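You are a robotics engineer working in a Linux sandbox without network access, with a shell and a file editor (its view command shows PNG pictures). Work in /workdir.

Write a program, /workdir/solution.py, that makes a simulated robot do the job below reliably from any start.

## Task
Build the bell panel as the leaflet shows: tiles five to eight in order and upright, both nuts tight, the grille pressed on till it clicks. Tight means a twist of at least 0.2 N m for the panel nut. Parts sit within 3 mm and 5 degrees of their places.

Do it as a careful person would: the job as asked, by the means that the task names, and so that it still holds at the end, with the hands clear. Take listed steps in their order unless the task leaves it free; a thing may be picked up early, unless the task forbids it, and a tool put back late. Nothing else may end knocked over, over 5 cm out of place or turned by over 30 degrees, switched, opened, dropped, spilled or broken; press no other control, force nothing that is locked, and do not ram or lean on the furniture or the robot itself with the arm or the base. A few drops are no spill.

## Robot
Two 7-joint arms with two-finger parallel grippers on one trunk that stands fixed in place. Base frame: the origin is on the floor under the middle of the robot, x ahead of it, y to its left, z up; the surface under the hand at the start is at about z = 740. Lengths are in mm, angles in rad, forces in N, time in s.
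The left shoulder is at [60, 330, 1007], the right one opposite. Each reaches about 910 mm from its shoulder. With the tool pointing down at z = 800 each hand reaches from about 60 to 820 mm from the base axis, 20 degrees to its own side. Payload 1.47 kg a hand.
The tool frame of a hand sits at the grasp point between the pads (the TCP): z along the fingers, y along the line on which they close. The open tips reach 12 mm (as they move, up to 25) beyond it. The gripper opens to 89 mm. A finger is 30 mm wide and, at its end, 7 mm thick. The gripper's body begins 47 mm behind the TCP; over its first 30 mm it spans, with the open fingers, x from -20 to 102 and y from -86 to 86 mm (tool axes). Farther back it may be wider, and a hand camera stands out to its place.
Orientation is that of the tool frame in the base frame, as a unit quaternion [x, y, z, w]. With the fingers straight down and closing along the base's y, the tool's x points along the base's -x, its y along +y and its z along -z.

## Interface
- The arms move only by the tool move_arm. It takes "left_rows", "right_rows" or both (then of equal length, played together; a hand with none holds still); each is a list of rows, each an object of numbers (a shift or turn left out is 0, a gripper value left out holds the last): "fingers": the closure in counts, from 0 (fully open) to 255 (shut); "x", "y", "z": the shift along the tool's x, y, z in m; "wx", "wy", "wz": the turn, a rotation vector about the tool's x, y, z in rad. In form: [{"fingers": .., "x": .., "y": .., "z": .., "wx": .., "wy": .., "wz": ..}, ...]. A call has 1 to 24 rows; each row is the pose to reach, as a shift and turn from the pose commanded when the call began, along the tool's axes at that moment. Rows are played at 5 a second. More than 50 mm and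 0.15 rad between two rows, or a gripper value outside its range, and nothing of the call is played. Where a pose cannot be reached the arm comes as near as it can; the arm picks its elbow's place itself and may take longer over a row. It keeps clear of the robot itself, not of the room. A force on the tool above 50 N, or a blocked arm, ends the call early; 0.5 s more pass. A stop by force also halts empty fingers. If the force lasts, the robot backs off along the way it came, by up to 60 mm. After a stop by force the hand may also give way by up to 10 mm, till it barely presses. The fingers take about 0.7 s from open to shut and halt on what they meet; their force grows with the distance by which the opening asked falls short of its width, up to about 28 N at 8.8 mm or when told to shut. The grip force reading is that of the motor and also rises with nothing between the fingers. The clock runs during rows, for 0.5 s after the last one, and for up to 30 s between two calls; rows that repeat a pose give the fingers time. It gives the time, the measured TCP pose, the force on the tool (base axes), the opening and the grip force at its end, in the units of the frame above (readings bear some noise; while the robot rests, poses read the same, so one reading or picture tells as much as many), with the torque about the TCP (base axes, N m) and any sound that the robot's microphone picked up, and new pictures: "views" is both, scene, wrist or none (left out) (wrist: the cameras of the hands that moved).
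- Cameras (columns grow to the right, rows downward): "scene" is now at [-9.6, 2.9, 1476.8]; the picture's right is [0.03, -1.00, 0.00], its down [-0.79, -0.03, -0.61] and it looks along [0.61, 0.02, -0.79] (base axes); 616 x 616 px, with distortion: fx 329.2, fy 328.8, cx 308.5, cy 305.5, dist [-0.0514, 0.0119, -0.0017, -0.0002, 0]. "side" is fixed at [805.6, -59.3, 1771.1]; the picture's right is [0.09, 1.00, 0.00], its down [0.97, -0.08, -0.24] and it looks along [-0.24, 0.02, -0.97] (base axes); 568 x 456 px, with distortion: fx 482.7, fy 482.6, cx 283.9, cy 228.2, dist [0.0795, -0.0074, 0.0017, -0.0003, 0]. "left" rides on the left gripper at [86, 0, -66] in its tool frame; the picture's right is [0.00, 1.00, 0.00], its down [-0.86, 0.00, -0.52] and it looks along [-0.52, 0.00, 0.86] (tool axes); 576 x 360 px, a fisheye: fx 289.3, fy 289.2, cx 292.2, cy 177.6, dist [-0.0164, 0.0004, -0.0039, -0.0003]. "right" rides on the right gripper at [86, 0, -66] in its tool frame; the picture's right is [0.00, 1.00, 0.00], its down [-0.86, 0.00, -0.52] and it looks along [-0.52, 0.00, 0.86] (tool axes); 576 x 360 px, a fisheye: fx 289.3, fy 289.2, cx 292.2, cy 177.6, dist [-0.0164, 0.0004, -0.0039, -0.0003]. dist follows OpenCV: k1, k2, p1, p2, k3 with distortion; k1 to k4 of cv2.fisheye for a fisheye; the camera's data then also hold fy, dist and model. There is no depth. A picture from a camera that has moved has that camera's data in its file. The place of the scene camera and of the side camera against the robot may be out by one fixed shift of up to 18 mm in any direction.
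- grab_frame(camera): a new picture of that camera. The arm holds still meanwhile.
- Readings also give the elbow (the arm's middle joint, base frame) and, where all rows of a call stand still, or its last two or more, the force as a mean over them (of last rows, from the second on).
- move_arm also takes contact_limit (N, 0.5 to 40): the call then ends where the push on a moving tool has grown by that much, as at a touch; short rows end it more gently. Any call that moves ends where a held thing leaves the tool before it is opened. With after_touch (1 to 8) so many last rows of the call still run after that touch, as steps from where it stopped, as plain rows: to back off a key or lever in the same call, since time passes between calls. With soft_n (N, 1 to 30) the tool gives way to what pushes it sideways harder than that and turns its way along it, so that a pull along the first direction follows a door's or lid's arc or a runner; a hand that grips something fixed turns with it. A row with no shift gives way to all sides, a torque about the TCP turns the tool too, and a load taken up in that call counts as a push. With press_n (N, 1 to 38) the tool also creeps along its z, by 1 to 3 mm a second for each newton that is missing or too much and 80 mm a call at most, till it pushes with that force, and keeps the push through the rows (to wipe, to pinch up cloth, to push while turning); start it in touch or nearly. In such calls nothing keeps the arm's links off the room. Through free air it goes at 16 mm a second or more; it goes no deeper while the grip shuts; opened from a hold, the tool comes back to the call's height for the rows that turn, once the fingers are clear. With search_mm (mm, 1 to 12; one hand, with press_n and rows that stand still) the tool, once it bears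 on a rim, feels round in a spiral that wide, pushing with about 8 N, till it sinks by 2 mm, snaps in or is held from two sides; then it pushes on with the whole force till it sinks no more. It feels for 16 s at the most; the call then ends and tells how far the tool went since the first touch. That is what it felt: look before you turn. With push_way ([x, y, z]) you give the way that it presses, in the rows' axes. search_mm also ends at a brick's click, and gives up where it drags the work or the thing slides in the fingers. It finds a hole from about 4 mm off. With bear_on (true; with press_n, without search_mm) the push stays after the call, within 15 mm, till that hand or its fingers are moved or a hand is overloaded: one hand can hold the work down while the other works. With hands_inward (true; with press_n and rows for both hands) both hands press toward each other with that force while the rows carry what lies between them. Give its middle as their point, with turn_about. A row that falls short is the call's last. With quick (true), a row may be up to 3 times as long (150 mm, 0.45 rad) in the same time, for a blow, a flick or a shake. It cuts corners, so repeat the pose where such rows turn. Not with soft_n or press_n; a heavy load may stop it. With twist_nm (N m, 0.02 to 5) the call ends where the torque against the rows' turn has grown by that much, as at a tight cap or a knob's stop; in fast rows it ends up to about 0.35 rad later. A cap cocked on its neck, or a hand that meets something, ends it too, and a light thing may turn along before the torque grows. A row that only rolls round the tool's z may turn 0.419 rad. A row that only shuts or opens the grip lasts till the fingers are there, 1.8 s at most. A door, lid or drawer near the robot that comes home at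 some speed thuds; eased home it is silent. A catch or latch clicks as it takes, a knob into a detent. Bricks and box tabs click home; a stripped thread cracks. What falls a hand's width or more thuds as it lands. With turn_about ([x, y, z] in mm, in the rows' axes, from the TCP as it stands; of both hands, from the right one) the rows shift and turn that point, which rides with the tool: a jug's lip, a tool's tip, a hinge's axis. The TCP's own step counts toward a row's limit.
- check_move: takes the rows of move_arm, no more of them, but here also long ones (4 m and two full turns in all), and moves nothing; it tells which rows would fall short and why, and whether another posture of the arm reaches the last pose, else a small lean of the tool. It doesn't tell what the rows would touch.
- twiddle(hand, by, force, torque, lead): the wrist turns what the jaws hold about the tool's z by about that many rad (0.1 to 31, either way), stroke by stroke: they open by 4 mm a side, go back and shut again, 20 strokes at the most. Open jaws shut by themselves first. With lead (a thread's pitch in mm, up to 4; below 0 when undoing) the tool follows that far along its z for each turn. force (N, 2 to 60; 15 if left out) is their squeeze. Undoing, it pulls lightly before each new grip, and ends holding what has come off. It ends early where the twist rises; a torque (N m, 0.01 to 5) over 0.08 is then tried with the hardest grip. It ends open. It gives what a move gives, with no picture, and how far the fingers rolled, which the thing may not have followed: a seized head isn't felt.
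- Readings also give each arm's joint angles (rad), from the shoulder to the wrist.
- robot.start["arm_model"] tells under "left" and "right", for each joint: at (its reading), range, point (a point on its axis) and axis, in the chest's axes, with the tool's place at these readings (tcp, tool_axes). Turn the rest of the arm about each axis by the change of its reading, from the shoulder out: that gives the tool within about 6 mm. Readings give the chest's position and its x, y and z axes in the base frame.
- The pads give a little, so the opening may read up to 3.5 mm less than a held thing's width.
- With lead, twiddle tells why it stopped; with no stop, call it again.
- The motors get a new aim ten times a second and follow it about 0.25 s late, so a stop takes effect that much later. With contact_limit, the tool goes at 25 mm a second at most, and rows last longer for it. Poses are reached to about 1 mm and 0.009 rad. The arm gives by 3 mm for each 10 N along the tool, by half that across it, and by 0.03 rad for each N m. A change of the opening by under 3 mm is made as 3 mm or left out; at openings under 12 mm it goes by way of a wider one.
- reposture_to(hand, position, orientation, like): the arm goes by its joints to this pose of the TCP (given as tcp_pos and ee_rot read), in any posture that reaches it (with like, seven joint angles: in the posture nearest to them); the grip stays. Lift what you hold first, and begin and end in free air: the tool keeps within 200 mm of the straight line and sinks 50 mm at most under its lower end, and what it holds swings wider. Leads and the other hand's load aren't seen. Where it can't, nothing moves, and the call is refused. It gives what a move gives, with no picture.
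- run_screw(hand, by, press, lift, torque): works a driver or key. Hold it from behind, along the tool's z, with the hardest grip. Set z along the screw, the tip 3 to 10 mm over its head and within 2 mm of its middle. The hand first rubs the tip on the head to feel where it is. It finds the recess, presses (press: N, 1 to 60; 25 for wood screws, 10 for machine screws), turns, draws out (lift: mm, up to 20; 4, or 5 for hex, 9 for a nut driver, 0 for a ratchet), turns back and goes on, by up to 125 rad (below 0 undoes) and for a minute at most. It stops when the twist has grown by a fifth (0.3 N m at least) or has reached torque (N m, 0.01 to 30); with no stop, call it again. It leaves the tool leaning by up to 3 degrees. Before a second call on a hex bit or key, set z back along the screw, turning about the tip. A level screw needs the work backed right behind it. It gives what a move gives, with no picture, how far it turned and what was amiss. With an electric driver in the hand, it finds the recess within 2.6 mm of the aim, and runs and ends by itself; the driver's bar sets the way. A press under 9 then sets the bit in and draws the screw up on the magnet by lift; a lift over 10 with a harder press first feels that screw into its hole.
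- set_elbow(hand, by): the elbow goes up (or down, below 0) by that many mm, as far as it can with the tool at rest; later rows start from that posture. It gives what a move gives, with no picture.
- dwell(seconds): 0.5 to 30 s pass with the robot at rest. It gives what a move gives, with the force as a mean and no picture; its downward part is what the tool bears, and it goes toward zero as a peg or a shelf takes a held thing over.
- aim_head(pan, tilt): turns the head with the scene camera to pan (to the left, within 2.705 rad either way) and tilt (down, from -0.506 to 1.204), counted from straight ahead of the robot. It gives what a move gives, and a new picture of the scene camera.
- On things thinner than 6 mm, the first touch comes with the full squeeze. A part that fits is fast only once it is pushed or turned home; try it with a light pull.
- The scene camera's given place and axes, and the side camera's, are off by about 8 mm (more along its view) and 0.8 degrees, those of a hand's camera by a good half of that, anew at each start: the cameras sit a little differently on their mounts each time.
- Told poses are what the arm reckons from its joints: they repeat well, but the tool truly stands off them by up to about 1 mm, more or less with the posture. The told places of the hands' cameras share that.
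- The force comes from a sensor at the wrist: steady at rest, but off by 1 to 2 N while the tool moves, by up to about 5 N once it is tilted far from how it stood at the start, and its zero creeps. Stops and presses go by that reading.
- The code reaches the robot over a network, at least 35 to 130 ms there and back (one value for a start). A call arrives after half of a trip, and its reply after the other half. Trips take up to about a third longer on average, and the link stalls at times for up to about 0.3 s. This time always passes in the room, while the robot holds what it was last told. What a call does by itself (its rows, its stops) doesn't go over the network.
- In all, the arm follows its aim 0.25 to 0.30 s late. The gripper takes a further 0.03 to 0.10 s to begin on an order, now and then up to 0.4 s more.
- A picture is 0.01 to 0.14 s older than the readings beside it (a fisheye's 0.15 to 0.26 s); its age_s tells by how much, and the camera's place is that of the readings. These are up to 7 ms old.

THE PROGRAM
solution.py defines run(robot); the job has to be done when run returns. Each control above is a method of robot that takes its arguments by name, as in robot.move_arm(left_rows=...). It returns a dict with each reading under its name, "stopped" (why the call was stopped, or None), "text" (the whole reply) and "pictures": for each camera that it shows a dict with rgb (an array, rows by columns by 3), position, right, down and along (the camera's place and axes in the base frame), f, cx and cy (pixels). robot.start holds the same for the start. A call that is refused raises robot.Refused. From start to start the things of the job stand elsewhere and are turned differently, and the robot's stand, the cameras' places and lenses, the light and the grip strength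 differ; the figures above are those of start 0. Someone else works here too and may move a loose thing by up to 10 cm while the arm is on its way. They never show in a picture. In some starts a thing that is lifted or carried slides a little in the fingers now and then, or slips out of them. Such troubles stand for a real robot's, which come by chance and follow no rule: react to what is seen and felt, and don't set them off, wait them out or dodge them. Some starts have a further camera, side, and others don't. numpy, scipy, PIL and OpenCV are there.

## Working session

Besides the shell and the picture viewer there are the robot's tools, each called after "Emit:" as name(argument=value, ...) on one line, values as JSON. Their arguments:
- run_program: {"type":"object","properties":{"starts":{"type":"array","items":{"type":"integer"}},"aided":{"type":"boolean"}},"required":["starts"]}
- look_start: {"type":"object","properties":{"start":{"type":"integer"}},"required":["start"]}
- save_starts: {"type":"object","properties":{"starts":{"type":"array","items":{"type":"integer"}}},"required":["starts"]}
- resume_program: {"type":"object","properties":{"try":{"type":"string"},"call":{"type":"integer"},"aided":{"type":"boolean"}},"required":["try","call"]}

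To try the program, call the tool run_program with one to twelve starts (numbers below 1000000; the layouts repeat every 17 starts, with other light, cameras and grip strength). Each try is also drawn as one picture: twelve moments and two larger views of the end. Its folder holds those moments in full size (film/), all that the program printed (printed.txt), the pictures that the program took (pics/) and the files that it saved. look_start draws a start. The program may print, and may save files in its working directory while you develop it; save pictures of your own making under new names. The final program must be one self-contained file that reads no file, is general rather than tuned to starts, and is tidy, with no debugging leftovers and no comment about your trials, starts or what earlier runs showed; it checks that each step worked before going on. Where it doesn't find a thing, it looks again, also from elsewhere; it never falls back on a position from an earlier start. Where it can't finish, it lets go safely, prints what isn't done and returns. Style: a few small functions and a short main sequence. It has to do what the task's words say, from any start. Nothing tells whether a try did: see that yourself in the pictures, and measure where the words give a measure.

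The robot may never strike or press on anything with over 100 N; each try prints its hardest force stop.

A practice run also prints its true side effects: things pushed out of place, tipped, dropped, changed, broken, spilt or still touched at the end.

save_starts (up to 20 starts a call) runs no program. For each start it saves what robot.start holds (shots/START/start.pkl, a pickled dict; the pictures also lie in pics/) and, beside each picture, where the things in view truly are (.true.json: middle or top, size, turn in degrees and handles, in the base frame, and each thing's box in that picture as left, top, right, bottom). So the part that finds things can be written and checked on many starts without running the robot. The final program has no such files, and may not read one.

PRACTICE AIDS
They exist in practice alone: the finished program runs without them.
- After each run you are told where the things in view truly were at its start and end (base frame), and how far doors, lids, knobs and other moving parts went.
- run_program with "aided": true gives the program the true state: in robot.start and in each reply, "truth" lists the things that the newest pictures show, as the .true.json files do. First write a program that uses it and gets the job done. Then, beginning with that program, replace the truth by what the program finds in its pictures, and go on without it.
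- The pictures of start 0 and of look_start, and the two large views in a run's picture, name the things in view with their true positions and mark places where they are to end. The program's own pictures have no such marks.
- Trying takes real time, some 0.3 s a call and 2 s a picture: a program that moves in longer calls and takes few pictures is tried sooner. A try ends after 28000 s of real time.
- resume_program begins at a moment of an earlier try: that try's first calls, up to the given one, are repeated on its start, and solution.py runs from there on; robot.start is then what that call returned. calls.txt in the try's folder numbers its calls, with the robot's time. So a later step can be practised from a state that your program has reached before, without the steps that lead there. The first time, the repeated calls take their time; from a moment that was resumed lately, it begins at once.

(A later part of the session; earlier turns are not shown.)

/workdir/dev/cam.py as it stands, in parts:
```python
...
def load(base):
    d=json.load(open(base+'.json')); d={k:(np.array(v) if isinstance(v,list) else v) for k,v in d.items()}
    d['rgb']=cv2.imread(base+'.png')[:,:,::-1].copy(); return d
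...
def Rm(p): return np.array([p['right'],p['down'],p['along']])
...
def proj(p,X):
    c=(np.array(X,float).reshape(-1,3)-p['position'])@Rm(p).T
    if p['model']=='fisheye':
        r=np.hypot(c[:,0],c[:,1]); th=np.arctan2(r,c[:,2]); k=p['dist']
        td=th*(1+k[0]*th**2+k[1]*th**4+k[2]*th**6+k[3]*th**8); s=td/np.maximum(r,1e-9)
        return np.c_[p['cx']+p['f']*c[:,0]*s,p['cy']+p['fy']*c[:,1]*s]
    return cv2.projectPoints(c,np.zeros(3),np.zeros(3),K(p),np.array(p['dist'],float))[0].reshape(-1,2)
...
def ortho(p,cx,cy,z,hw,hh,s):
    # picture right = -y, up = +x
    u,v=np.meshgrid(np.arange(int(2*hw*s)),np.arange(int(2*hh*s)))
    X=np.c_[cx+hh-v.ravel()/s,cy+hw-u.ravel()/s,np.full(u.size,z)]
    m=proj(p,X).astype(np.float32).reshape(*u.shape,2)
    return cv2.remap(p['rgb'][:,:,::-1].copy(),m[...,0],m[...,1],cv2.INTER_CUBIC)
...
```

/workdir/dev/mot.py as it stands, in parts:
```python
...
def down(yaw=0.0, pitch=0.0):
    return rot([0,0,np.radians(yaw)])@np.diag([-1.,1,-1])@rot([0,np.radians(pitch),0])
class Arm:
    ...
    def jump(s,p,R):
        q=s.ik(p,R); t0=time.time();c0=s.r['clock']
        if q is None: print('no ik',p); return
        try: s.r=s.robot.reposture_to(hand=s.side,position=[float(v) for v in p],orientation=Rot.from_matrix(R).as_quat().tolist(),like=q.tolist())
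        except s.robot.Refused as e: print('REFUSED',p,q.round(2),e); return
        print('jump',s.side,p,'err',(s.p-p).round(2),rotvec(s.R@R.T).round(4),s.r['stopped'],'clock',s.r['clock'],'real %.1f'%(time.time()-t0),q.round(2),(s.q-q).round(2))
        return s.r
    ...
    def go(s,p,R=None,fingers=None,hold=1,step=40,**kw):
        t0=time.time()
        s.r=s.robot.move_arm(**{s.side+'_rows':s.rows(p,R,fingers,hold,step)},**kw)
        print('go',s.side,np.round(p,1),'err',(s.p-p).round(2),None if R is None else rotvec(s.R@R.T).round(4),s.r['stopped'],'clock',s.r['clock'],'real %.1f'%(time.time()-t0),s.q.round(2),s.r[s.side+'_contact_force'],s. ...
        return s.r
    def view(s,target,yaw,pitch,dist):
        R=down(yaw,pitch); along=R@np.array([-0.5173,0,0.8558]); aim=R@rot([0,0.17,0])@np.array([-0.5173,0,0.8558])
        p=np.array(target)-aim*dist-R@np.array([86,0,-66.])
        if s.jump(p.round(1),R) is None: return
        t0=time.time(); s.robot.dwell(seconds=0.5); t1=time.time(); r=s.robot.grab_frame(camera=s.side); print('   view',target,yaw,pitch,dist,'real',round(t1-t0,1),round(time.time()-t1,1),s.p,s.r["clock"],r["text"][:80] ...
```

View /workdir/pics/m0.png

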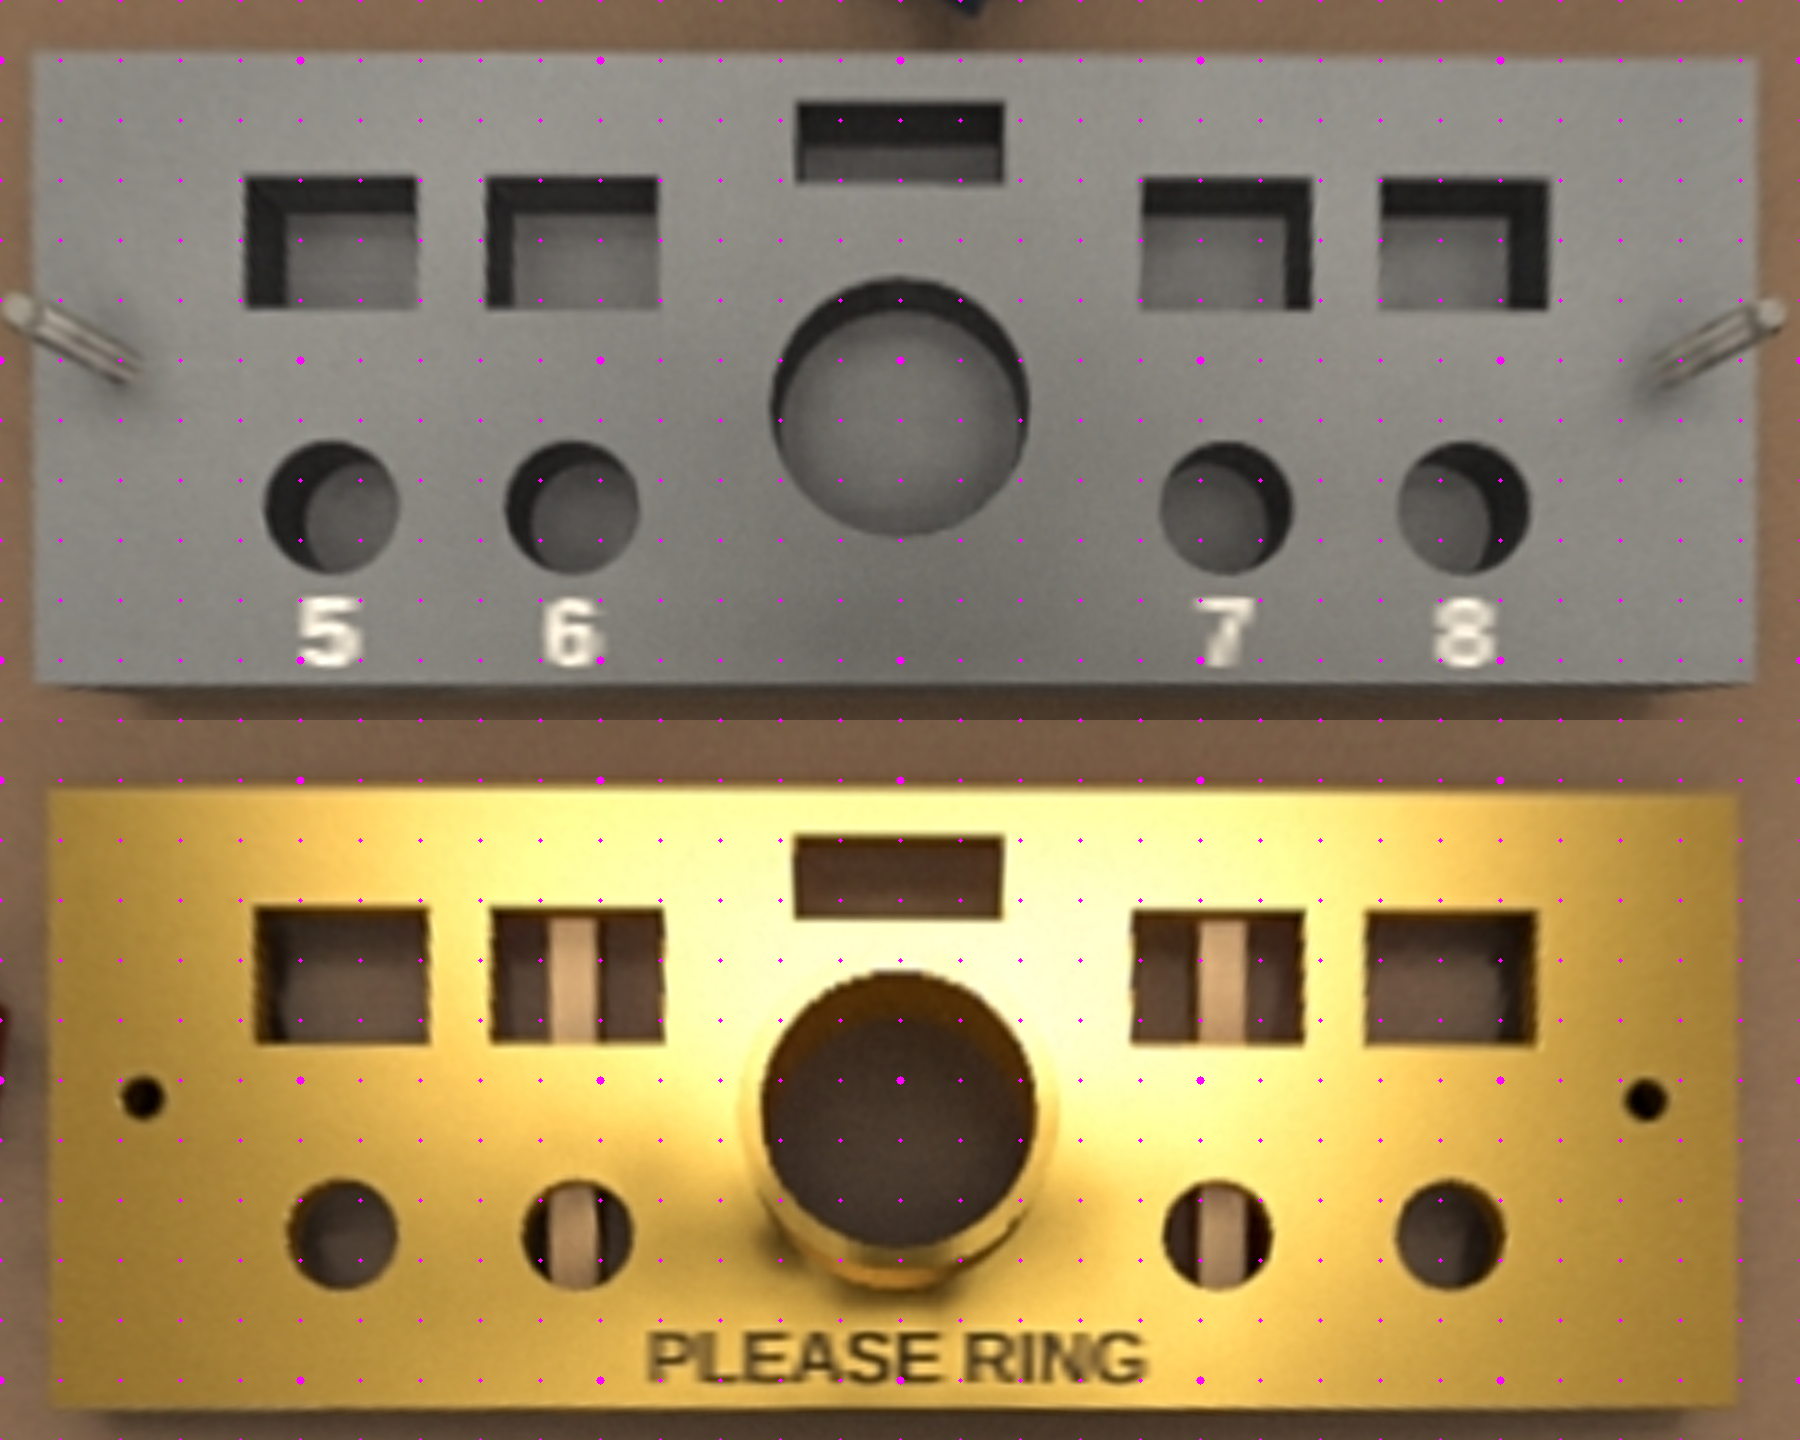

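```bash
cd /workdir/dev; cat > geo.py <<'E'
from cam import *
import glob,sys
from scipy.optimize import least_squares
def rot(v): return cv2.Rodrigues(np.asarray(v,float))[0]
def rect(cx,cy,w,h,z,n=8):
    t=(np.arange(n)+.5)/n*.8-.4;P=[];T=[]
    for s in(-1,1):
        P+=[np.c_[cx+t*w,np.full(n,cy+s*h/2),np.full(n,z)],np.c_[np.full(n,cx+s*w/2),cy+t*h,np.full(n,z)]]
        T+=[np.tile([1,0,0.],(n,1)),np.tile([0,1,0.],(n,1))]
    return np.vstack(P),np.vstack(T)
def circ(cx,cy,d,z,n=24):
    a=np.arange(n)*2*np.pi/n
    return np.c_[cx+d/2*np.cos(a),cy+d/2*np.sin(a),np.full(n,z)],np.c_[-np.sin(a),np.cos(a),0*a]
def join(L): return np.vstack([a for a,b in L]),np.vstack([b for a,b in L])
def corrected(p,g):
    q=dict(p);R=Rm(p);q['position']=p['position']+R.T@np.array([g['tx'],g['ty'],g['tz']])
    R=rot(np.array([g['rx'],g['ry'],g['rz']])/1000).T@R;q['right'],q['down'],q['along']=R
    q['f']=p['f']+g['df'];q['fy']=p['fy']+g['df'];q['cx']=p['cx']+g['dcx'];q['cy']=p['cy']+g['dcy'];q['dist']=p['dist']+np.array([g['dk']/1000,0,0,0]);return q
def measure(p,P,T,reach):
    uv=proj(p,P);t=proj(p,P+T*.3)-uv;t/=np.linalg.norm(t,axis=1,keepdims=True)+1e-9;n=np.c_[-t[:,1],t[:,0]]
    s=np.arange(-reach-1,reach+1.01,.5)
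    im=p.setdefault('sm',cv2.GaussianBlur(p['rgb'].astype(np.float32),(0,0),.7))
    prof=0
    for k in(-1,0,1):
        m=(uv[:,None]+k*t[:,None]+s[None,:,None]*n[:,None]).astype(np.float32)
        prof=prof+cv2.remap(im,m[...,0],m[...,1],cv2.INTER_CUBIC)/3
    g=np.linalg.norm(prof[:,2:]-prof[:,:-2],axis=2);s=s[1:-1]
    pk=(g[:,1:-1]>=g[:,2:])&(g[:,1:-1]>=g[:,:-2])
    sc=np.where(pk,np.minimum(g[:,1:-1],25)*np.exp(-.5*(s[1:-1]/reach)**2*2),0);i=sc.argmax(1)+1;r=np.arange(len(i))
    a,b,c=g[r,i-1],g[r,i],g[r,i+1];off=s[i]+.25*(a-c)/np.minimum(a-2*b+c,-1e-6)
    ok=(sc.max(1)>4)&(uv[:,0]>12)&(uv[:,0]<564)&(uv[:,1]>3)&(uv[:,1]<357)
    fing=(uv[:,1]>225)&(((uv[:,0]>70)&(uv[:,0]<195))|((uv[:,0]>390)&(uv[:,0]<510)))
    return uv+n*off[:,None],n,ok&~fing
def bundle(pics,model,g,fixed=(),reaches=(8,5,3,2,1.5,1.5),show=None):
    keys=[k for k in g if k not in fixed]
    for reach in reaches:
        obs=[]
        for p in pics:
            q=corrected(p,g);P,T=model(g,q);obs.append(measure(q,P,T,reach)+(q,))
        def res(x):
            h=dict(g,**dict(zip(keys,x)));out=[]
            for p,(m,n,ok,q) in zip(pics,obs):
                out.append(((proj(corrected(p,h),model(h,q)[0])-m)*n).sum(1)[ok])
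            return np.concatenate(out+[(x-x0)*.01])
        x0=np.array([g[k] for k in keys],float)
        r=least_squares(res,x0,loss='cauchy',f_scale=reach/5,max_nfev=12);g=dict(g,**dict(zip(keys,r.x)))
        print(reach,len(r.fun),np.median(np.abs(r.fun)).round(3))
    print({k:round(float(v),2) for k,v in g.items()})
    if show:
        ims=[]
        for p in pics[:show]:
            q=corrected(p,g);im=cv2.resize(p['rgb'][:,:,::-1],None,fx=3,fy=3,interpolation=cv2.INTER_CUBIC)
            for u in proj(q,model(g,q)[0]): cv2.circle(im,tuple(((u+.5)*3-.5).round().astype(int)),1,(255,0,255),-1)
            ims.append(im)
        cv2.imwrite('../pics/m0.png',np.vstack(ims))
    return g
def place(PT,x,y,z,yaw):
    R=rot([0,0,np.radians(yaw)]);return PT[0]@R.T+[x,y,z],PT[1]@R.T
if __name__=='__main__':
    def model(g,q):
        c=[rect(0,0,g['W'],g['H'],0,30),circ(0,g['sy'],g['sd'],0,40),rect(0,g['ly'],g['lw'],g['lh'],0)]
        p=[rect(0,0,g['pW'],g['pH'],0,30),rect(0,g['ply'],g['plw'],g['plh'],0),circ(0,g['py'],g['ci'],g['ch'],40),circ(0,g['py'],g['co'],g['ch'],40)]
        for s in(-1,1):
            p+=[circ(s*g['hx'],g['hy'],g['hd'],0,12)]
            for x in(g['x1'],g['x2']):
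                c+=[rect(s*x,g['ty_'],g['tw'],g['th'],0),circ(s*x,g['by'],g['bd'],0)]
                p+=[rect(s*x,g['ty_'],g['ptw'],g['pth'],0),circ(s*x,g['by'],g['pbd'],0)]
        return join([place(join(c),g['X'],g['Y'],g['Z'],g['A']),place(join(p),g['pX'],g['pY'],g['pZ'],g['pA'])])
    g=dict(tx=0,ty=0,tz=4,rx=0,ry=0,rz=0,df=0,dcx=0,dcy=0,dk=0,X=585,Y=0,Z=776,A=-90,pX=435,pY=0,pZ=765,pA=-90,
      W=274,H=100,pW=274,pH=100,sy=-6,sd=41.2,ly=36,lw=33,lh=13,ply=36,plw=34,plh=14,py=-6,ci=42,co=49,ch=12,hx=122,hy=0,hd=7,x1=52,x2=90,ty_=20,tw=27.2,th=21.2,by=-22,bd=21.2,ptw=28,pth=22,pbd=17.6)
    pics=[load(f[:-4]) for f in sorted(glob.glob('../runs/004_start0/pics/0*_right.png'))[1:19]]
    pose='tx ty tz rx ry rz X Y Z A pX pY pZ pA'.split()
    g=bundle(pics,model,g,[k for k in g if k not in pose],(9,6,4,3))
    g=bundle(pics,model,g,['df','dcx','dcy','dk'],(3,2,1.5))
    g=bundle(pics,model,g,[],(1.5,1.5),2)
E
time python3 geo.py
```

```text
9 11300 0.24
6 11270 0.198
4 11197 0.192
3 11186 0.189
{'tx': 1.51, 'ty': 1.79, 'tz': 6.67, 'rx': 0.07, 'ry': -5.87, 'rz': -2.81, 'df': 0.0, 'dcx': 0.0, 'dcy': 0.0, 'dk': 0.0, 'X': 585.1, 'Y': 0.5, 'Z': 775.58, 'A': -89.99, 'pX': 435.08, 'pY': 0.52, 'pZ': 763.63, 'pA': -89.98, 'W': 274.0, 'H': 100.0, 'pW': 274.0, 'pH': 100.0, 'sy': -6.0, 'sd': 41.2, 'ly': 36.0, 'lw': 33.0, 'lh': 13.0, 'ply': 36.0, 'plw': 34.0, 'plh': 14.0, 'py': -6.0, 'ci': 42.0, 'co': 49.0, 'ch': 12.0, 'hx': 122.0, 'hy': 0.0, 'hd': 7.0, 'x1': 52.0, 'x2': 90.0, 'ty_': 20.0, 'tw': 27.2, 'th': 21.2, 'by': -22.0, 'bd': 21.2, 'ptw': 28.0, 'pth': 22.0, 'pbd': 17.6}
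3 11216 0.173
2 11195 0.169
1.5 11179 0.167
{'tx': 1.52, 'ty': 1.8, 'tz': 6.63, 'rx': 0.13, 'ry': -5.94, 'rz': -2.72, 'df': 0.0, 'dcx': 0.0, 'dcy': 0.0, 'dk': 0.0, 'X': 585.11, 'Y': 0.5, 'Z': 775.6, 'A': -90.0, 'pX': 435.07, 'pY': 0.52, 'pZ': 763.59, 'pA': -89.99, 'W': 273.85, 'H': 100.01, 'pW': 274.31, 'pH': 100.28, 'sy': -6.0, 'sd': 41.18, 'ly': 35.98, 'lw': 33.27, 'lh': 13.27, 'ply': 36.0, 'plw': 34.22, 'plh': 14.3, 'py': -6.04, 'ci': 41.93, 'co': 48.98, 'ch': 12.01, 'hx': 122.08, 'hy': -0.05, 'hd': 6.51, 'x1': 52.0, 'x2': 90.0, 'ty_': 19.97, 'tw': 27.35, 'th': 21.31, 'by': -22.01, 'bd': 21.09, 'ptw': 28.28, 'pth': 22.32, 'pbd': 17.85}
1.5 11188 0.167
1.5 11189 0.166
{'tx': 1.53, 'ty': 1.76, 'tz': 6.47, 'rx': 0.38, 'ry': -4.25, 'rz': -2.67, 'df': 0.24, 'dcx': 0.48, 'dcy': -0.15, 'dk': -0.48, 'X': 585.11, 'Y': 0.5, 'Z': 775.63, 'A': -89.99, 'pX': 435.08, 'pY': 0.52, 'pZ': 763.61, 'pA': -89.98, 'W': 273.85, 'H': 100.01, 'pW': 274.29, 'pH': 100.28, 'sy': -6.0, 'sd': 41.18, 'ly': 35.98, 'lw': 33.27, 'lh': 13.28, 'ply': 36.0, 'plw': 34.22, 'plh': 14.3, 'py': -6.04, 'ci': 41.92, 'co': 48.99, 'ch': 12.02, 'hx': 122.05, 'hy': -0.05, 'hd': 6.51, 'x1': 52.0, 'x2': 89.99, 'ty_': 19.97, 'tw': 27.35, 'th': 21.3, 'by': -22.0, 'bd': 21.09, 'ptw': 28.28, 'pth': 22.31, 'pbd': 17.85}
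real	0m46.963s
user	0m51.837s
sys	0m0.423s
```

```bash
cd /workdir; cat > solution.py <<'E'
import sys,json; sys.path.insert(0,'/workdir/dev')
from mot import *
def run(robot):
    L,R=Arm(robot,'left'),Arm(robot,'right')
    T=robot.start['truth']; T=T['things'] if isinstance(T,dict) else T
    T={(t['name'],tuple(t['centre'])):t for t in T}.values()
    case=[t for t in T if t['name']=='bell panel case'][0]['centre']; cx,cy=case[:2]
    log=[]
    for A,B in ((L,R),(R,L)):
        B.jump([300,cy+B.sign*320,1000],down(B.sign*60))
        for yaw,pitch in ((-30,0),(-90,0),(180,0),(90,0),(180,25),(-90,20)):
            A.view([cx-75,cy+A.sign*30,770],yaw*A.sign,pitch,230)
        done=set()
        for t in T:
            c=t['centre']; key=(t['name'].split()[-1],t['tilt']>0)
            if 'size' not in t or t['size'][0]>100 or (c[1]-cy)*A.sign<0 or key in done: continue
            done.add(key)
            for yaw,pitch,d in ((-30,0,115),(-120,0,115),(150,0,115),(60,0,115),(-60,-25,150),(120,-25,150)):
                Rr=down(yaw*A.sign,pitch); aim=Rr@np.array([-0.365,0,0.93]); p=np.array(c)-aim*d-Rr@np.array([86,0,-66.])
                p[2]=max(p[2],812)
                if A.p[2]<850: A.go(A.p+[0,0,25])
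                if A.jump(p.round(1),Rr) is None: continue
                robot.dwell(seconds=0.5); r=robot.grab_frame(camera=A.side); log.append((t,r['pictures'][A.side]['position'].tolist()))
        A.go(A.p+[0,0,80])
    json.dump(log,open('log.json','w'))
E
```

```text
(no output)
```

Emit:
run_program(starts=[4], aided=true)

```text
start 4: the program ran to its end; ended at 312 s after 229 calls; force stops 0; side effects: none; picture: runs/005_start4/film.png
truly, at the start (base frame, mm): door speaker middle [549.0, -276.0, 763.0], turned -143.0 degrees; panel lamp middle [461.0, -416.0, 746.0], turned -179.0 degrees; flat five tile middle [473.0, 122.0, 763.0], turned 140.0 degrees; bell button middle [391.0, 310.0, 753.0], turned 10.0 degrees; flat six tile middle [286.0, 154.0, 763.0], turned -8.0 degrees; bell button middle [511.0, 222.0, 765.0], turned 59.0 degrees; flat seven tile middle [245.0, 176.0, 750.0], turned -75.0 degrees; bell button middle [285.0, 287.0, 765.0], turned 0.0 degrees; flat eight tile middle [494.0, 324.0, 750.0], turned -164.0 degrees; bell button middle [572.0, 38.0, 765.0], turned 112.0 degrees; bell face plate middle [335.0, -50.0, 768.0], turned -90.0 degrees; panel nut middle [604.0, -119.0, 753.0], turned 91.0 degrees; panel nut middle [490.0, -226.0, 758.0], turned -122.0 degrees; speaker grille middle [323.0, -311.0, 758.0], turned 0.0 degrees; bell panel case middle [485.0, -50.0, 774.0], turned -90.0 degrees; brown work board middle [430.0, -50.0, 750.0], turned -90.0 degrees
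truly, at the end (base frame, mm): door speaker middle [549.0, -276.0, 763.0], turned -143.0 degrees; panel lamp middle [461.0, -416.0, 746.0], turned -179.0 degrees; flat five tile middle [473.0, 122.0, 763.0], turned 140.0 degrees; bell button middle [391.0, 310.0, 753.0], turned 10.0 degrees; flat six tile middle [286.0, 154.0, 763.0], turned -8.0 degrees; bell button middle [511.0, 222.0, 765.0], turned 59.0 degrees; flat seven tile middle [245.0, 176.0, 750.0], turned -75.0 degrees; bell button middle [285.0, 287.0, 765.0], turned 0.0 degrees; flat eight tile middle [494.0, 324.0, 750.0], turned -164.0 degrees; bell button middle [572.0, 38.0, 765.0], turned 112.0 degrees; bell face plate middle [335.0, -50.0, 768.0], turned -90.0 degrees; panel nut middle [604.0, -119.0, 753.0], turned 91.0 degrees; panel nut middle [490.0, -226.0, 758.0], turned -122.0 degrees; speaker grille middle [323.0, -311.0, 758.0], turned 0.0 degrees; brown work board middle [430.0, -50.0, 750.0], turned -90.0 degrees; bell panel case middle [485.0, -50.0, 774.0], turned -90.0 degrees
truly, parts that move: letter box door of flat 7 turns from 0 (shut) to 88 (open) degrees: 0 at the start, 0 to 0 on the way, 0 at the end; letter flap of flat 7 turns from 0 (shut) to 80 (open) degrees: -0 at the start, -0 to -0 on the way, -0 at the end; letter box door of flat 8 turns from 0 (shut) to 88 (open) degrees: 0 at the start, 0 to 0 on the way, 0 at the end; letter box lock of flat 7 turns from 0 (shut) to 90 (open) degrees: 0 at the start, 0 to 0 on the way, 0 at the end; letter flap of flat 8 turns from 0 (shut) to 80 (open) degrees: -0 at the start, -0 to -0 on the way, -0 at the end
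9 real 0.8 [ 0.21 -0.05 -0.06  2.52  0.73  0.52  1.62] [-0.1, -1.6, -0.3] 88.8
jump right [ 491.4 -223.6  837.8] err [ 0.1  0.5 -0.2] [ 0.0003 -0.0028  0.0025] None clock 277.1 real 2.5 [ 0.37  0.34  0.    1.98 -0.29  1.19 -0.52] [-0.02 -0.    0.03  0.   -0.01 -0.    0.01]
go right [ 491.5 -223.1  862.6] err [-0.4 -0.2  0.6] None None clock 279.2 real 0.8 [ 0.35  0.3   0.03  1.96 -0.29  1.25 -0.52] [-0.6, 1.0, -0.8] 88.8
jump right [ 361.1 -289.   812. ] err [-0.1  0.1 -0.2] [-0.0039 -0.001  -0.0016] None clock 283.6 real 3.4 [ 0.14 -0.26  0.    2.82 -0.    0.58  2.75] [-0.03  0.    0.04  0.    0.01 -0.   -0.  ]
go right [ 361.  -288.9  836.8] err [-0.5  0.1  0.1] None None clock 285.7 real 0.8 [ 0.1  -0.34  0.04  2.8   0.01  0.68  2.74] [-0.4, -0.1, -0.6] 88.8
jump right [ 301.  -272.9  812. ] err [-0.3  0.3 -0.2] [-0.002  -0.0035 -0.0018] None clock 288.1 real 1.9 [ 0.23 -0.49  0.    3.01 -0.    0.63  1.28] [-0.02 -0.    0.02  0.    0.01 -0.   -0.01]
go right [ 300.7 -272.6  836.8] err [0.2 0.1 0.1] None None clock 290.4 real 0.8 [ 0.22 -0.6   0.02  2.98  0.02  0.76  1.27] [-0.5, -0.1, -0.6] 88.8
jump right [ 284.9 -333.   812. ] err [ 0.  -0.1 -0.2] [ 0.0024 -0.0014  0.0003] None clock 293.2 real 2.2 [-0.01 -0.62  0.    3.08 -0.    0.68 -0.54] [ 0.01  0.   -0.02 -0.   -0.01 -0.    0.  ]
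go right [ 284.9 -333.1  836.8] err [ 0.3  0.1 -0.2] None None clock 295.3 real 0.8 [ 0.   -0.72 -0.02  3.05 -0.01  0.81 -0.53] [-0.5, -0.2, -0.6] 88.8
jump right [ 345.  -349.1  812. ] err [-0.2  0.  -0.5] [ 0.0037  0.0025 -0.    ] None clock 297.9 real 2.0 [-0.07 -0.33  0.    2.88 -0.    0.59 -2.16] [ 0.01  0.   -0.02 -0.   -0.   -0.    0.  ]
go right [ 344.8 -349.1  836.5] err [0.1 0.  0.6] None None clock 300.0 real 0.7 [-0.05 -0.42 -0.02  2.86 -0.01  0.7  -2.15] [-0.4, -0.2, -0.7] 88.8
jump right [ 321.6 -313.4  837.8] err [ 0.4 -0.1  0. ] [ 0.0003 -0.0013  0.    ] None clock 304.8 real 3.4 [-0.17 -0.63  0.    3.06  0.68  0.68  1.39] [-0.01  0.    0.01 -0.    0.01  0.   -0.01]
go right [ 322.  -313.5  862.8] err [-0.5  0.1  0. ] None None clock 306.9 real 0.8 [-0.23 -0.73  0.03  3.03  0.62  0.8   1.46] [-0.2, -1.6, -0.3] 88.8
jump right [ 324.4 -308.6  837.8] err [ 0.2  0.7 -0.5] [-0.0004  0.004   0.0059] None clock 310.1 real 2.4 [ 0.3  -0.22  0.    2.67 -0.34  1.04 -0.52] [-0.05  0.    0.05 -0.    0.01 -0.   -0.01]
go right [ 324.6 -307.9  917.3] err [-0.3 -1.1  0.1] None None clock 312.3 real 0.9 [ 0.32 -0.39 -0.    2.56 -0.3   1.31 -0.6 ] [-0.6, 1.0, -1.0] 88.8
```

```bash
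cd /workdir/dev; cat > calib_dev.py <<'E'
from geo import *
import pickle,os
def panel(g,q):
    c=[rect(0,0,274,100,0,30),circ(0,-6,41.2,0,40),rect(0,36,33.2,13.2,0)]
    p=[rect(0,0,274,100,0,30),rect(0,36,34.4,14.4,0),circ(0,-6,42,12,40),circ(0,-6,49,12,40)]
    for s in(-1,1):
        for x in(52,90):
            c+=[rect(s*x,20,27.2,21.2,0),circ(s*x,-22,21.2,0)]
            p+=[rect(s*x,20,28.4,22.4,0),circ(s*x,-22,18,0)]
    return join(c),join(p)
C,P=panel(0,0)
def model(g,q): return join([place(C,g['X'],g['Y'],776,g['A']),place(P,g['pX'],g['pY'],764,g['pA'])])
def calib(pics,cx,cy):
    g=dict(tx=0,ty=0,tz=0,rx=0,ry=0,rz=0,df=0,dcx=0,dcy=0,dk=0,X=cx,Y=cy,A=-90,pX=cx-150,pY=cy,pA=-90)
    return bundle(pics,model,g,['df','dcx','dcy','dk'],(10,8,6,4,2,1.5))
if __name__=='__main__':
    d='../runs/005_start4/';log=json.load(open(d+'log.json'));out=[]
    for side in('left','right'):
        pics=[load(f[:-4]) for f in sorted(glob.glob(d+f'pics/*_{side}.png'))[1:]]
        tag=[next((t for t,pos in log if np.allclose(pos,p['position'])),None) for p in pics]
        g=calib([p for p,t in zip(pics,tag) if t is None],485,-50)
        out+=[(t,corrected(p,g)) for p,t in zip(pics,tag) if t]
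    pickle.dump(out,open('parts4.pkl','wb'))
    rows={}
    for t,p in out:
        u=proj(p,[t['centre']])[0].round().astype(int);h=56 if t['size'][0]<39 else 84
        im=cv2.getRectSubPix(p['rgb'][:,:,::-1].copy(),(2*h,2*h),tuple(map(float,u)))[::-1,::-1]
        rows.setdefault((t['name'],t['tilt']),[]).append(cv2.resize(im,(320,320),interpolation=cv2.INTER_CUBIC))
    print({k:len(v) for k,v in rows.items()})
    R=[np.hstack(v+[v[0]*0]*(6-len(v))) for v in rows.values()]
    cv2.imwrite('../pics/m0.png',np.vstack(R[:4]));cv2.imwrite('../pics/m1.png',np.vstack(R[4:]))
E
python3 calib_dev.py
```

```text
10 4582 0.333
8 4558 0.239
6 4554 0.239
4 4530 0.233
2 4499 0.23
1.5 4486 0.226
{'tx': 2.34, 'ty': -1.26, 'tz': 3.62, 'rx': -1.35, 'ry': 3.84, 'rz': 1.2, 'df': 0.0, 'dcx': 0.0, 'dcy': 0.0, 'dk': 0.0, 'X': 484.85, 'Y': -49.71, 'A': -89.83, 'pX': 334.89, 'pY': -50.08, 'pA': -89.87}
10 4620 0.303
8 4535 0.151
6 4531 0.144
4 4514 0.141
2 4498 0.138
1.5 4487 0.139
{'tx': 0.83, 'ty': -1.69, 'tz': 7.25, 'rx': 3.34, 'ry': 0.35, 'rz': -4.69, 'df': 0.0, 'dcx': 0.0, 'dcy': 0.0, 'dk': 0.0, 'X': 484.62, 'Y': -49.71, 'A': -89.78, 'pX': 334.58, 'pY': -50.24, 'pA': -89.79}
{('flat five tile', 0): 6, ('bell button', 0): 6, ('flat seven tile', 90): 6, ('door speaker', 0): 6, ('panel lamp', 90): 6, ('panel nut', 90): 6, ('panel nut', 0): 6, ('speaker grille', 0): 6}
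```

View /workdir/pics/m0.png

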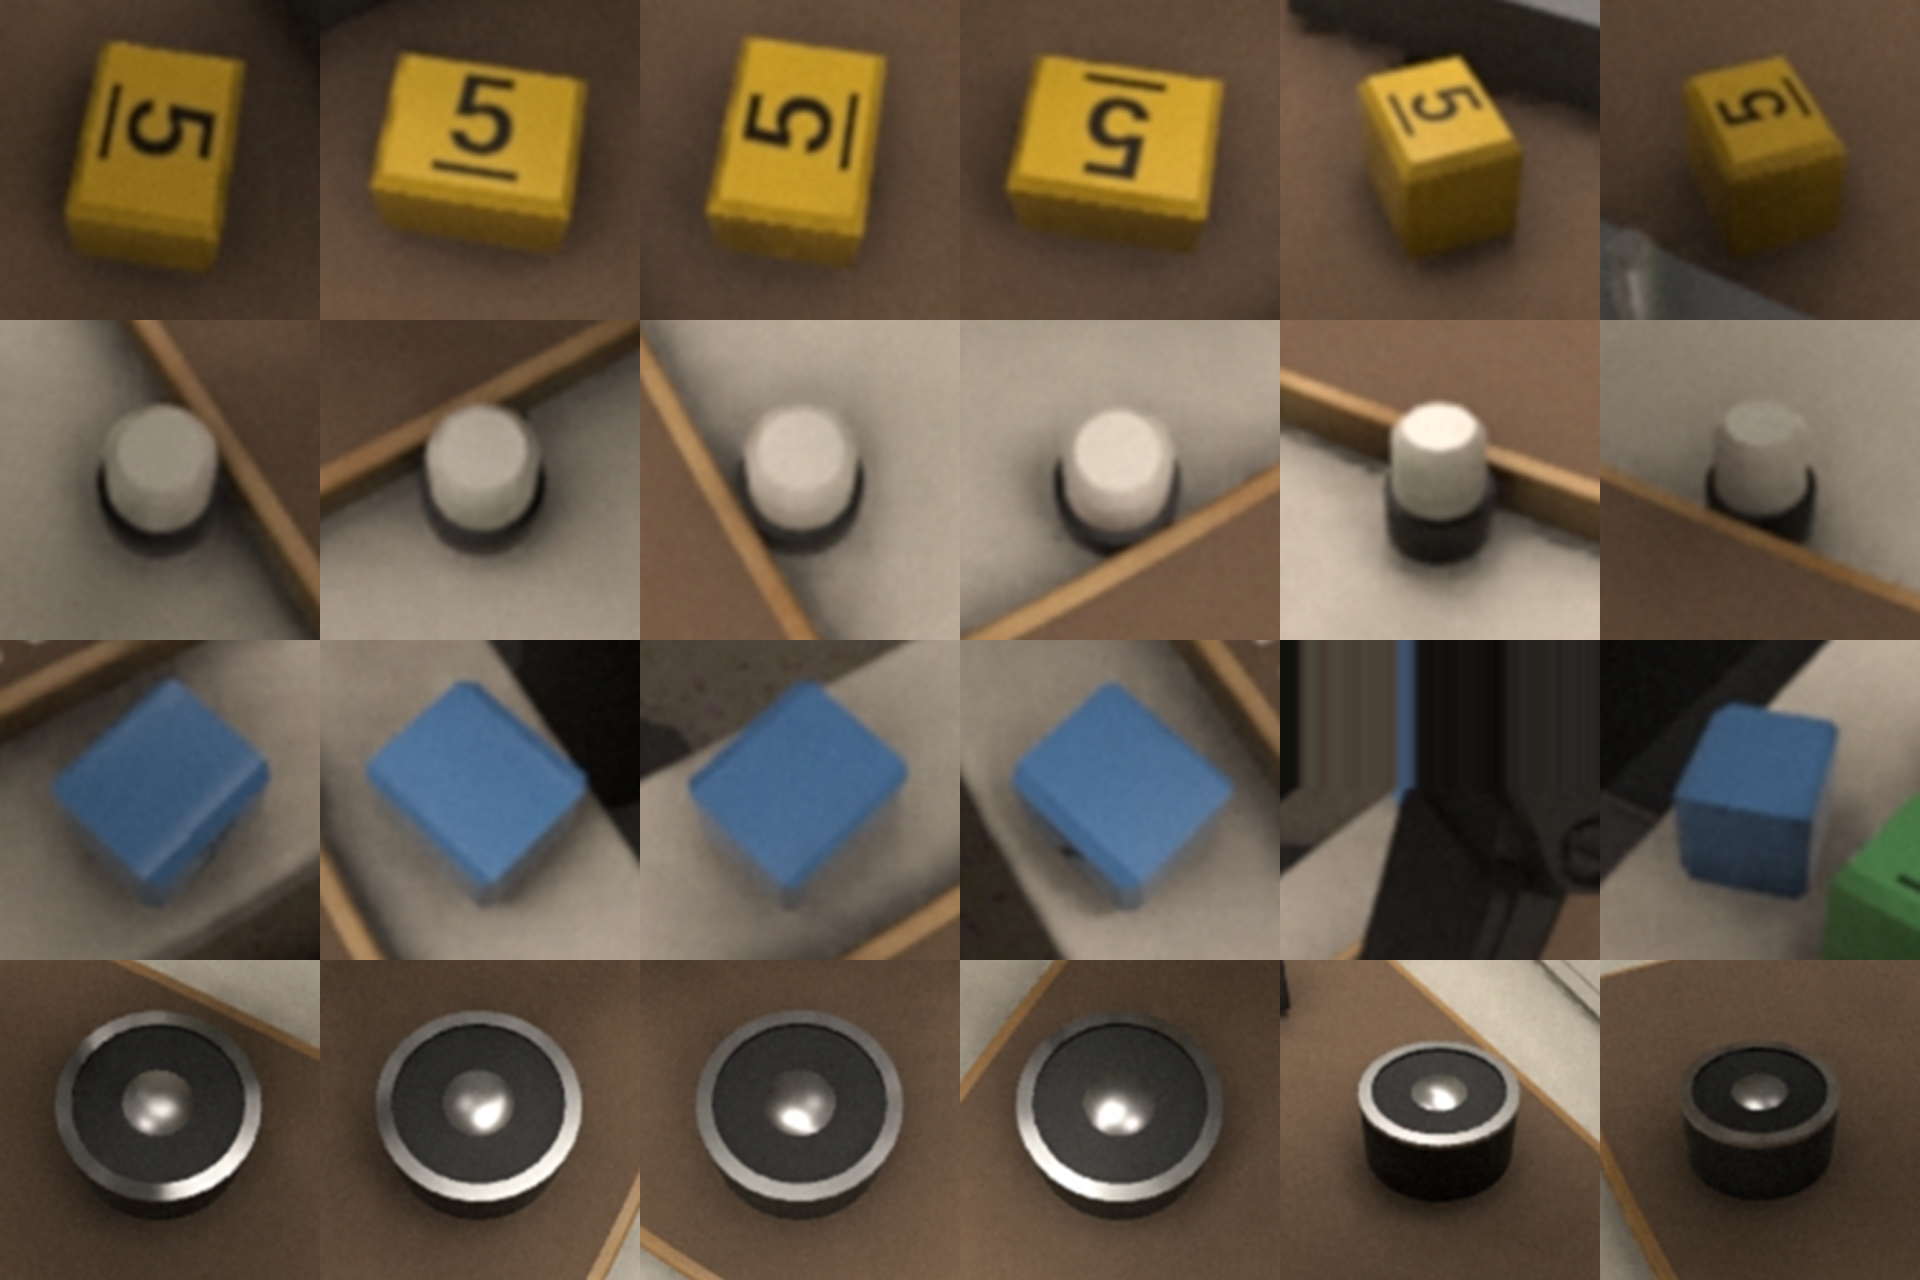

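View /workdir/pics/m1.png

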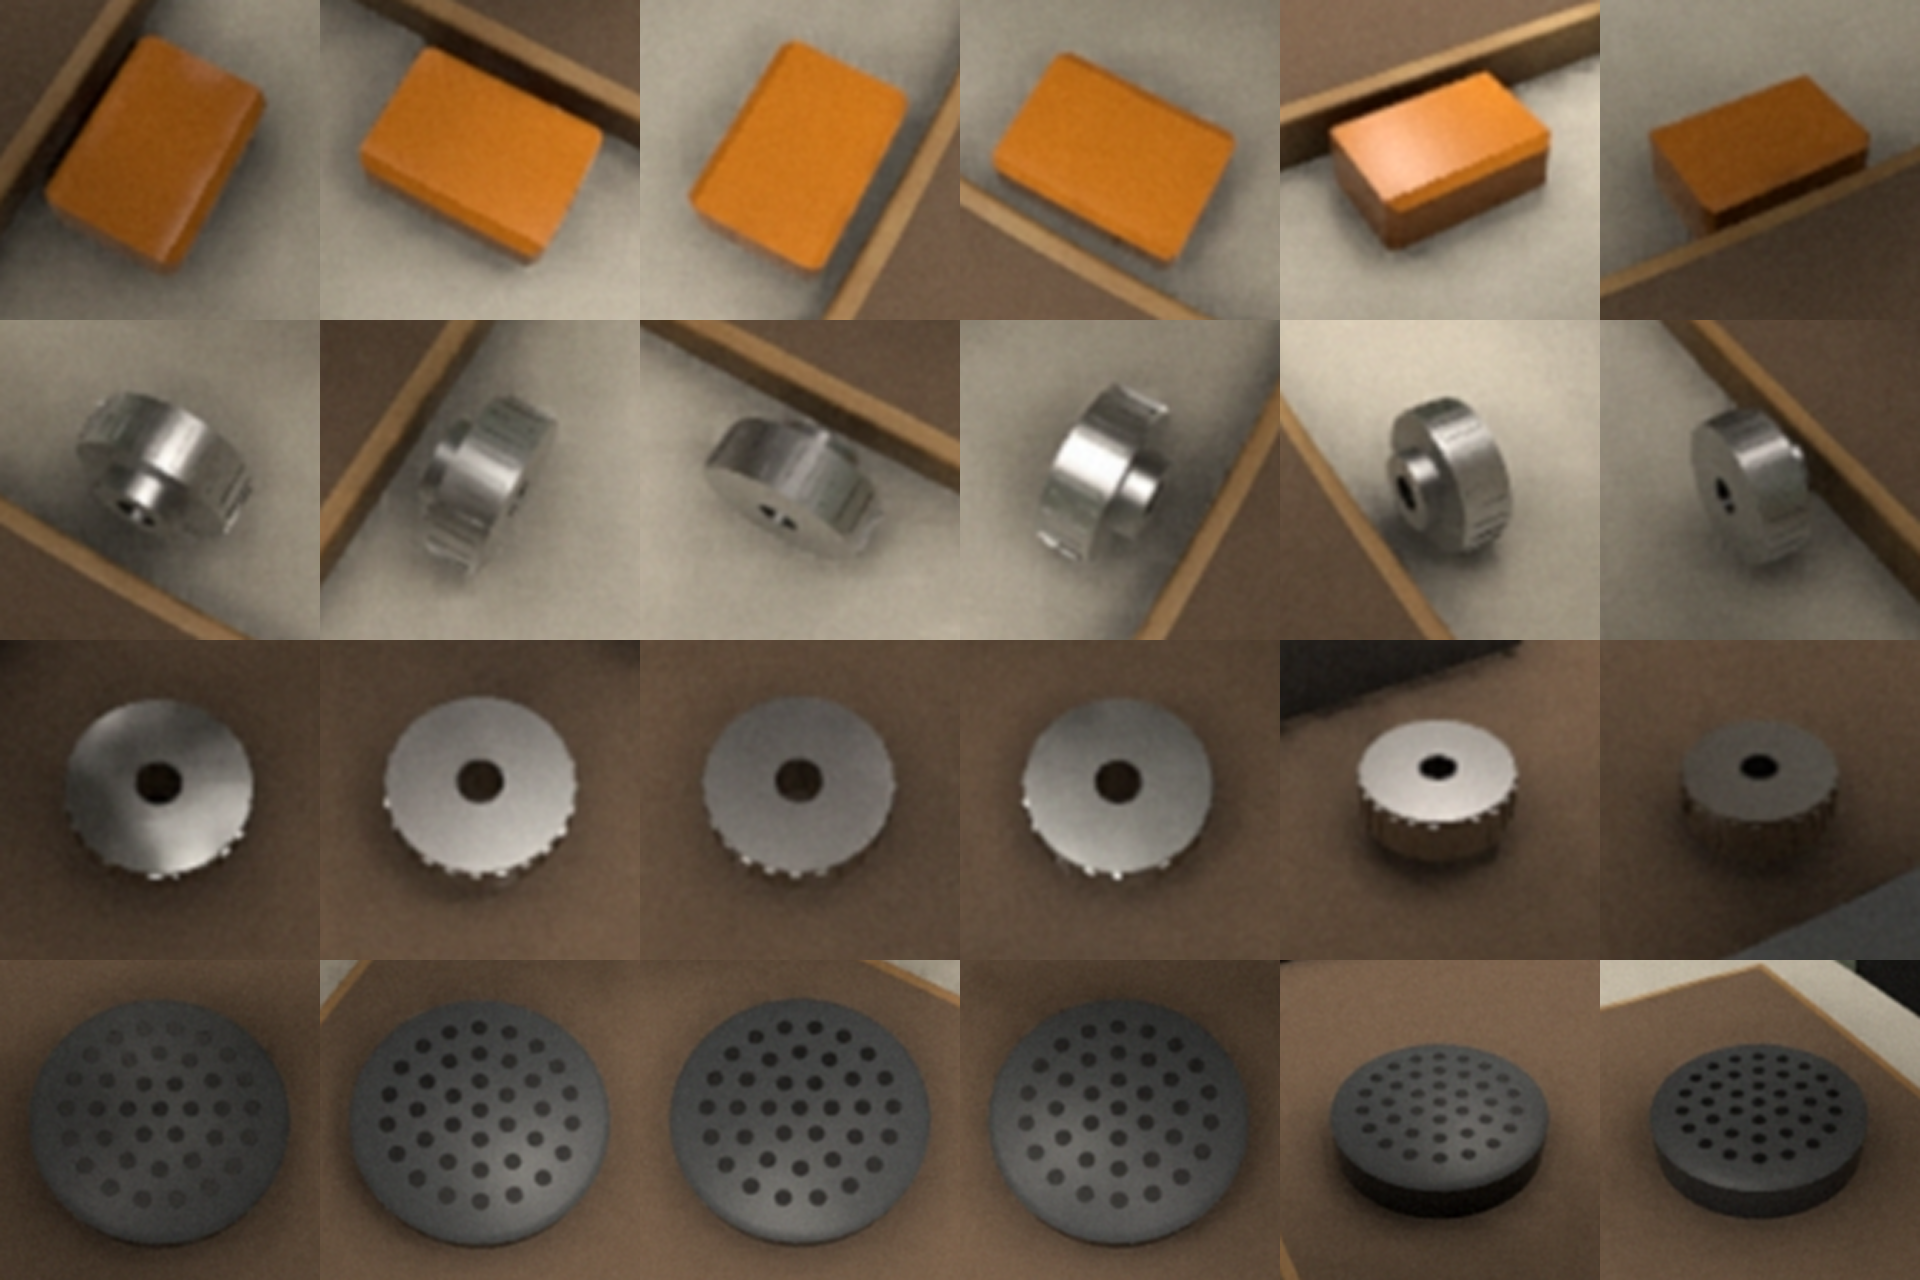

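```bash
cd /workdir/dev; cat > boards.py <<'E'
B=[(530,0),(480,50),(480,150),(480,-50),(430,-50),(580,50),(530,150),(530,0),(580,50),(480,150),(430,50),(530,50),(430,50),(430,100),(480,-50),(580,100),(580,0)]
E
python3 - <<'E'
from cam import *; from boards import B
ims=[]
for i in range(17):
    best=None
    for c in('scene','side'):
        p=load(f'../shots/{i}/pics/000_{c}')
        s=-p['along'][2]
        if best is None or s>best[0]: best=(s,p)
    im=ortho(best[1],B[i][0]+100,B[i][1],740,600,330,0.4)
    for x in(200,250,300): cv2.line(im,(0,int((430-x)*.4)),(480,int((430-x)*.4)),(255,0,255),1)
    cv2.putText(im,str(i),(5,20),0,.7,(0,0,255),2);ims.append(im)
ims+=[ims[0]*0]*3
cv2.imwrite('../pics/m0.png',np.vstack([np.hstack(ims[k:k+4]) for k in range(0,20,4)]))
E
```

```text
(no output)
```

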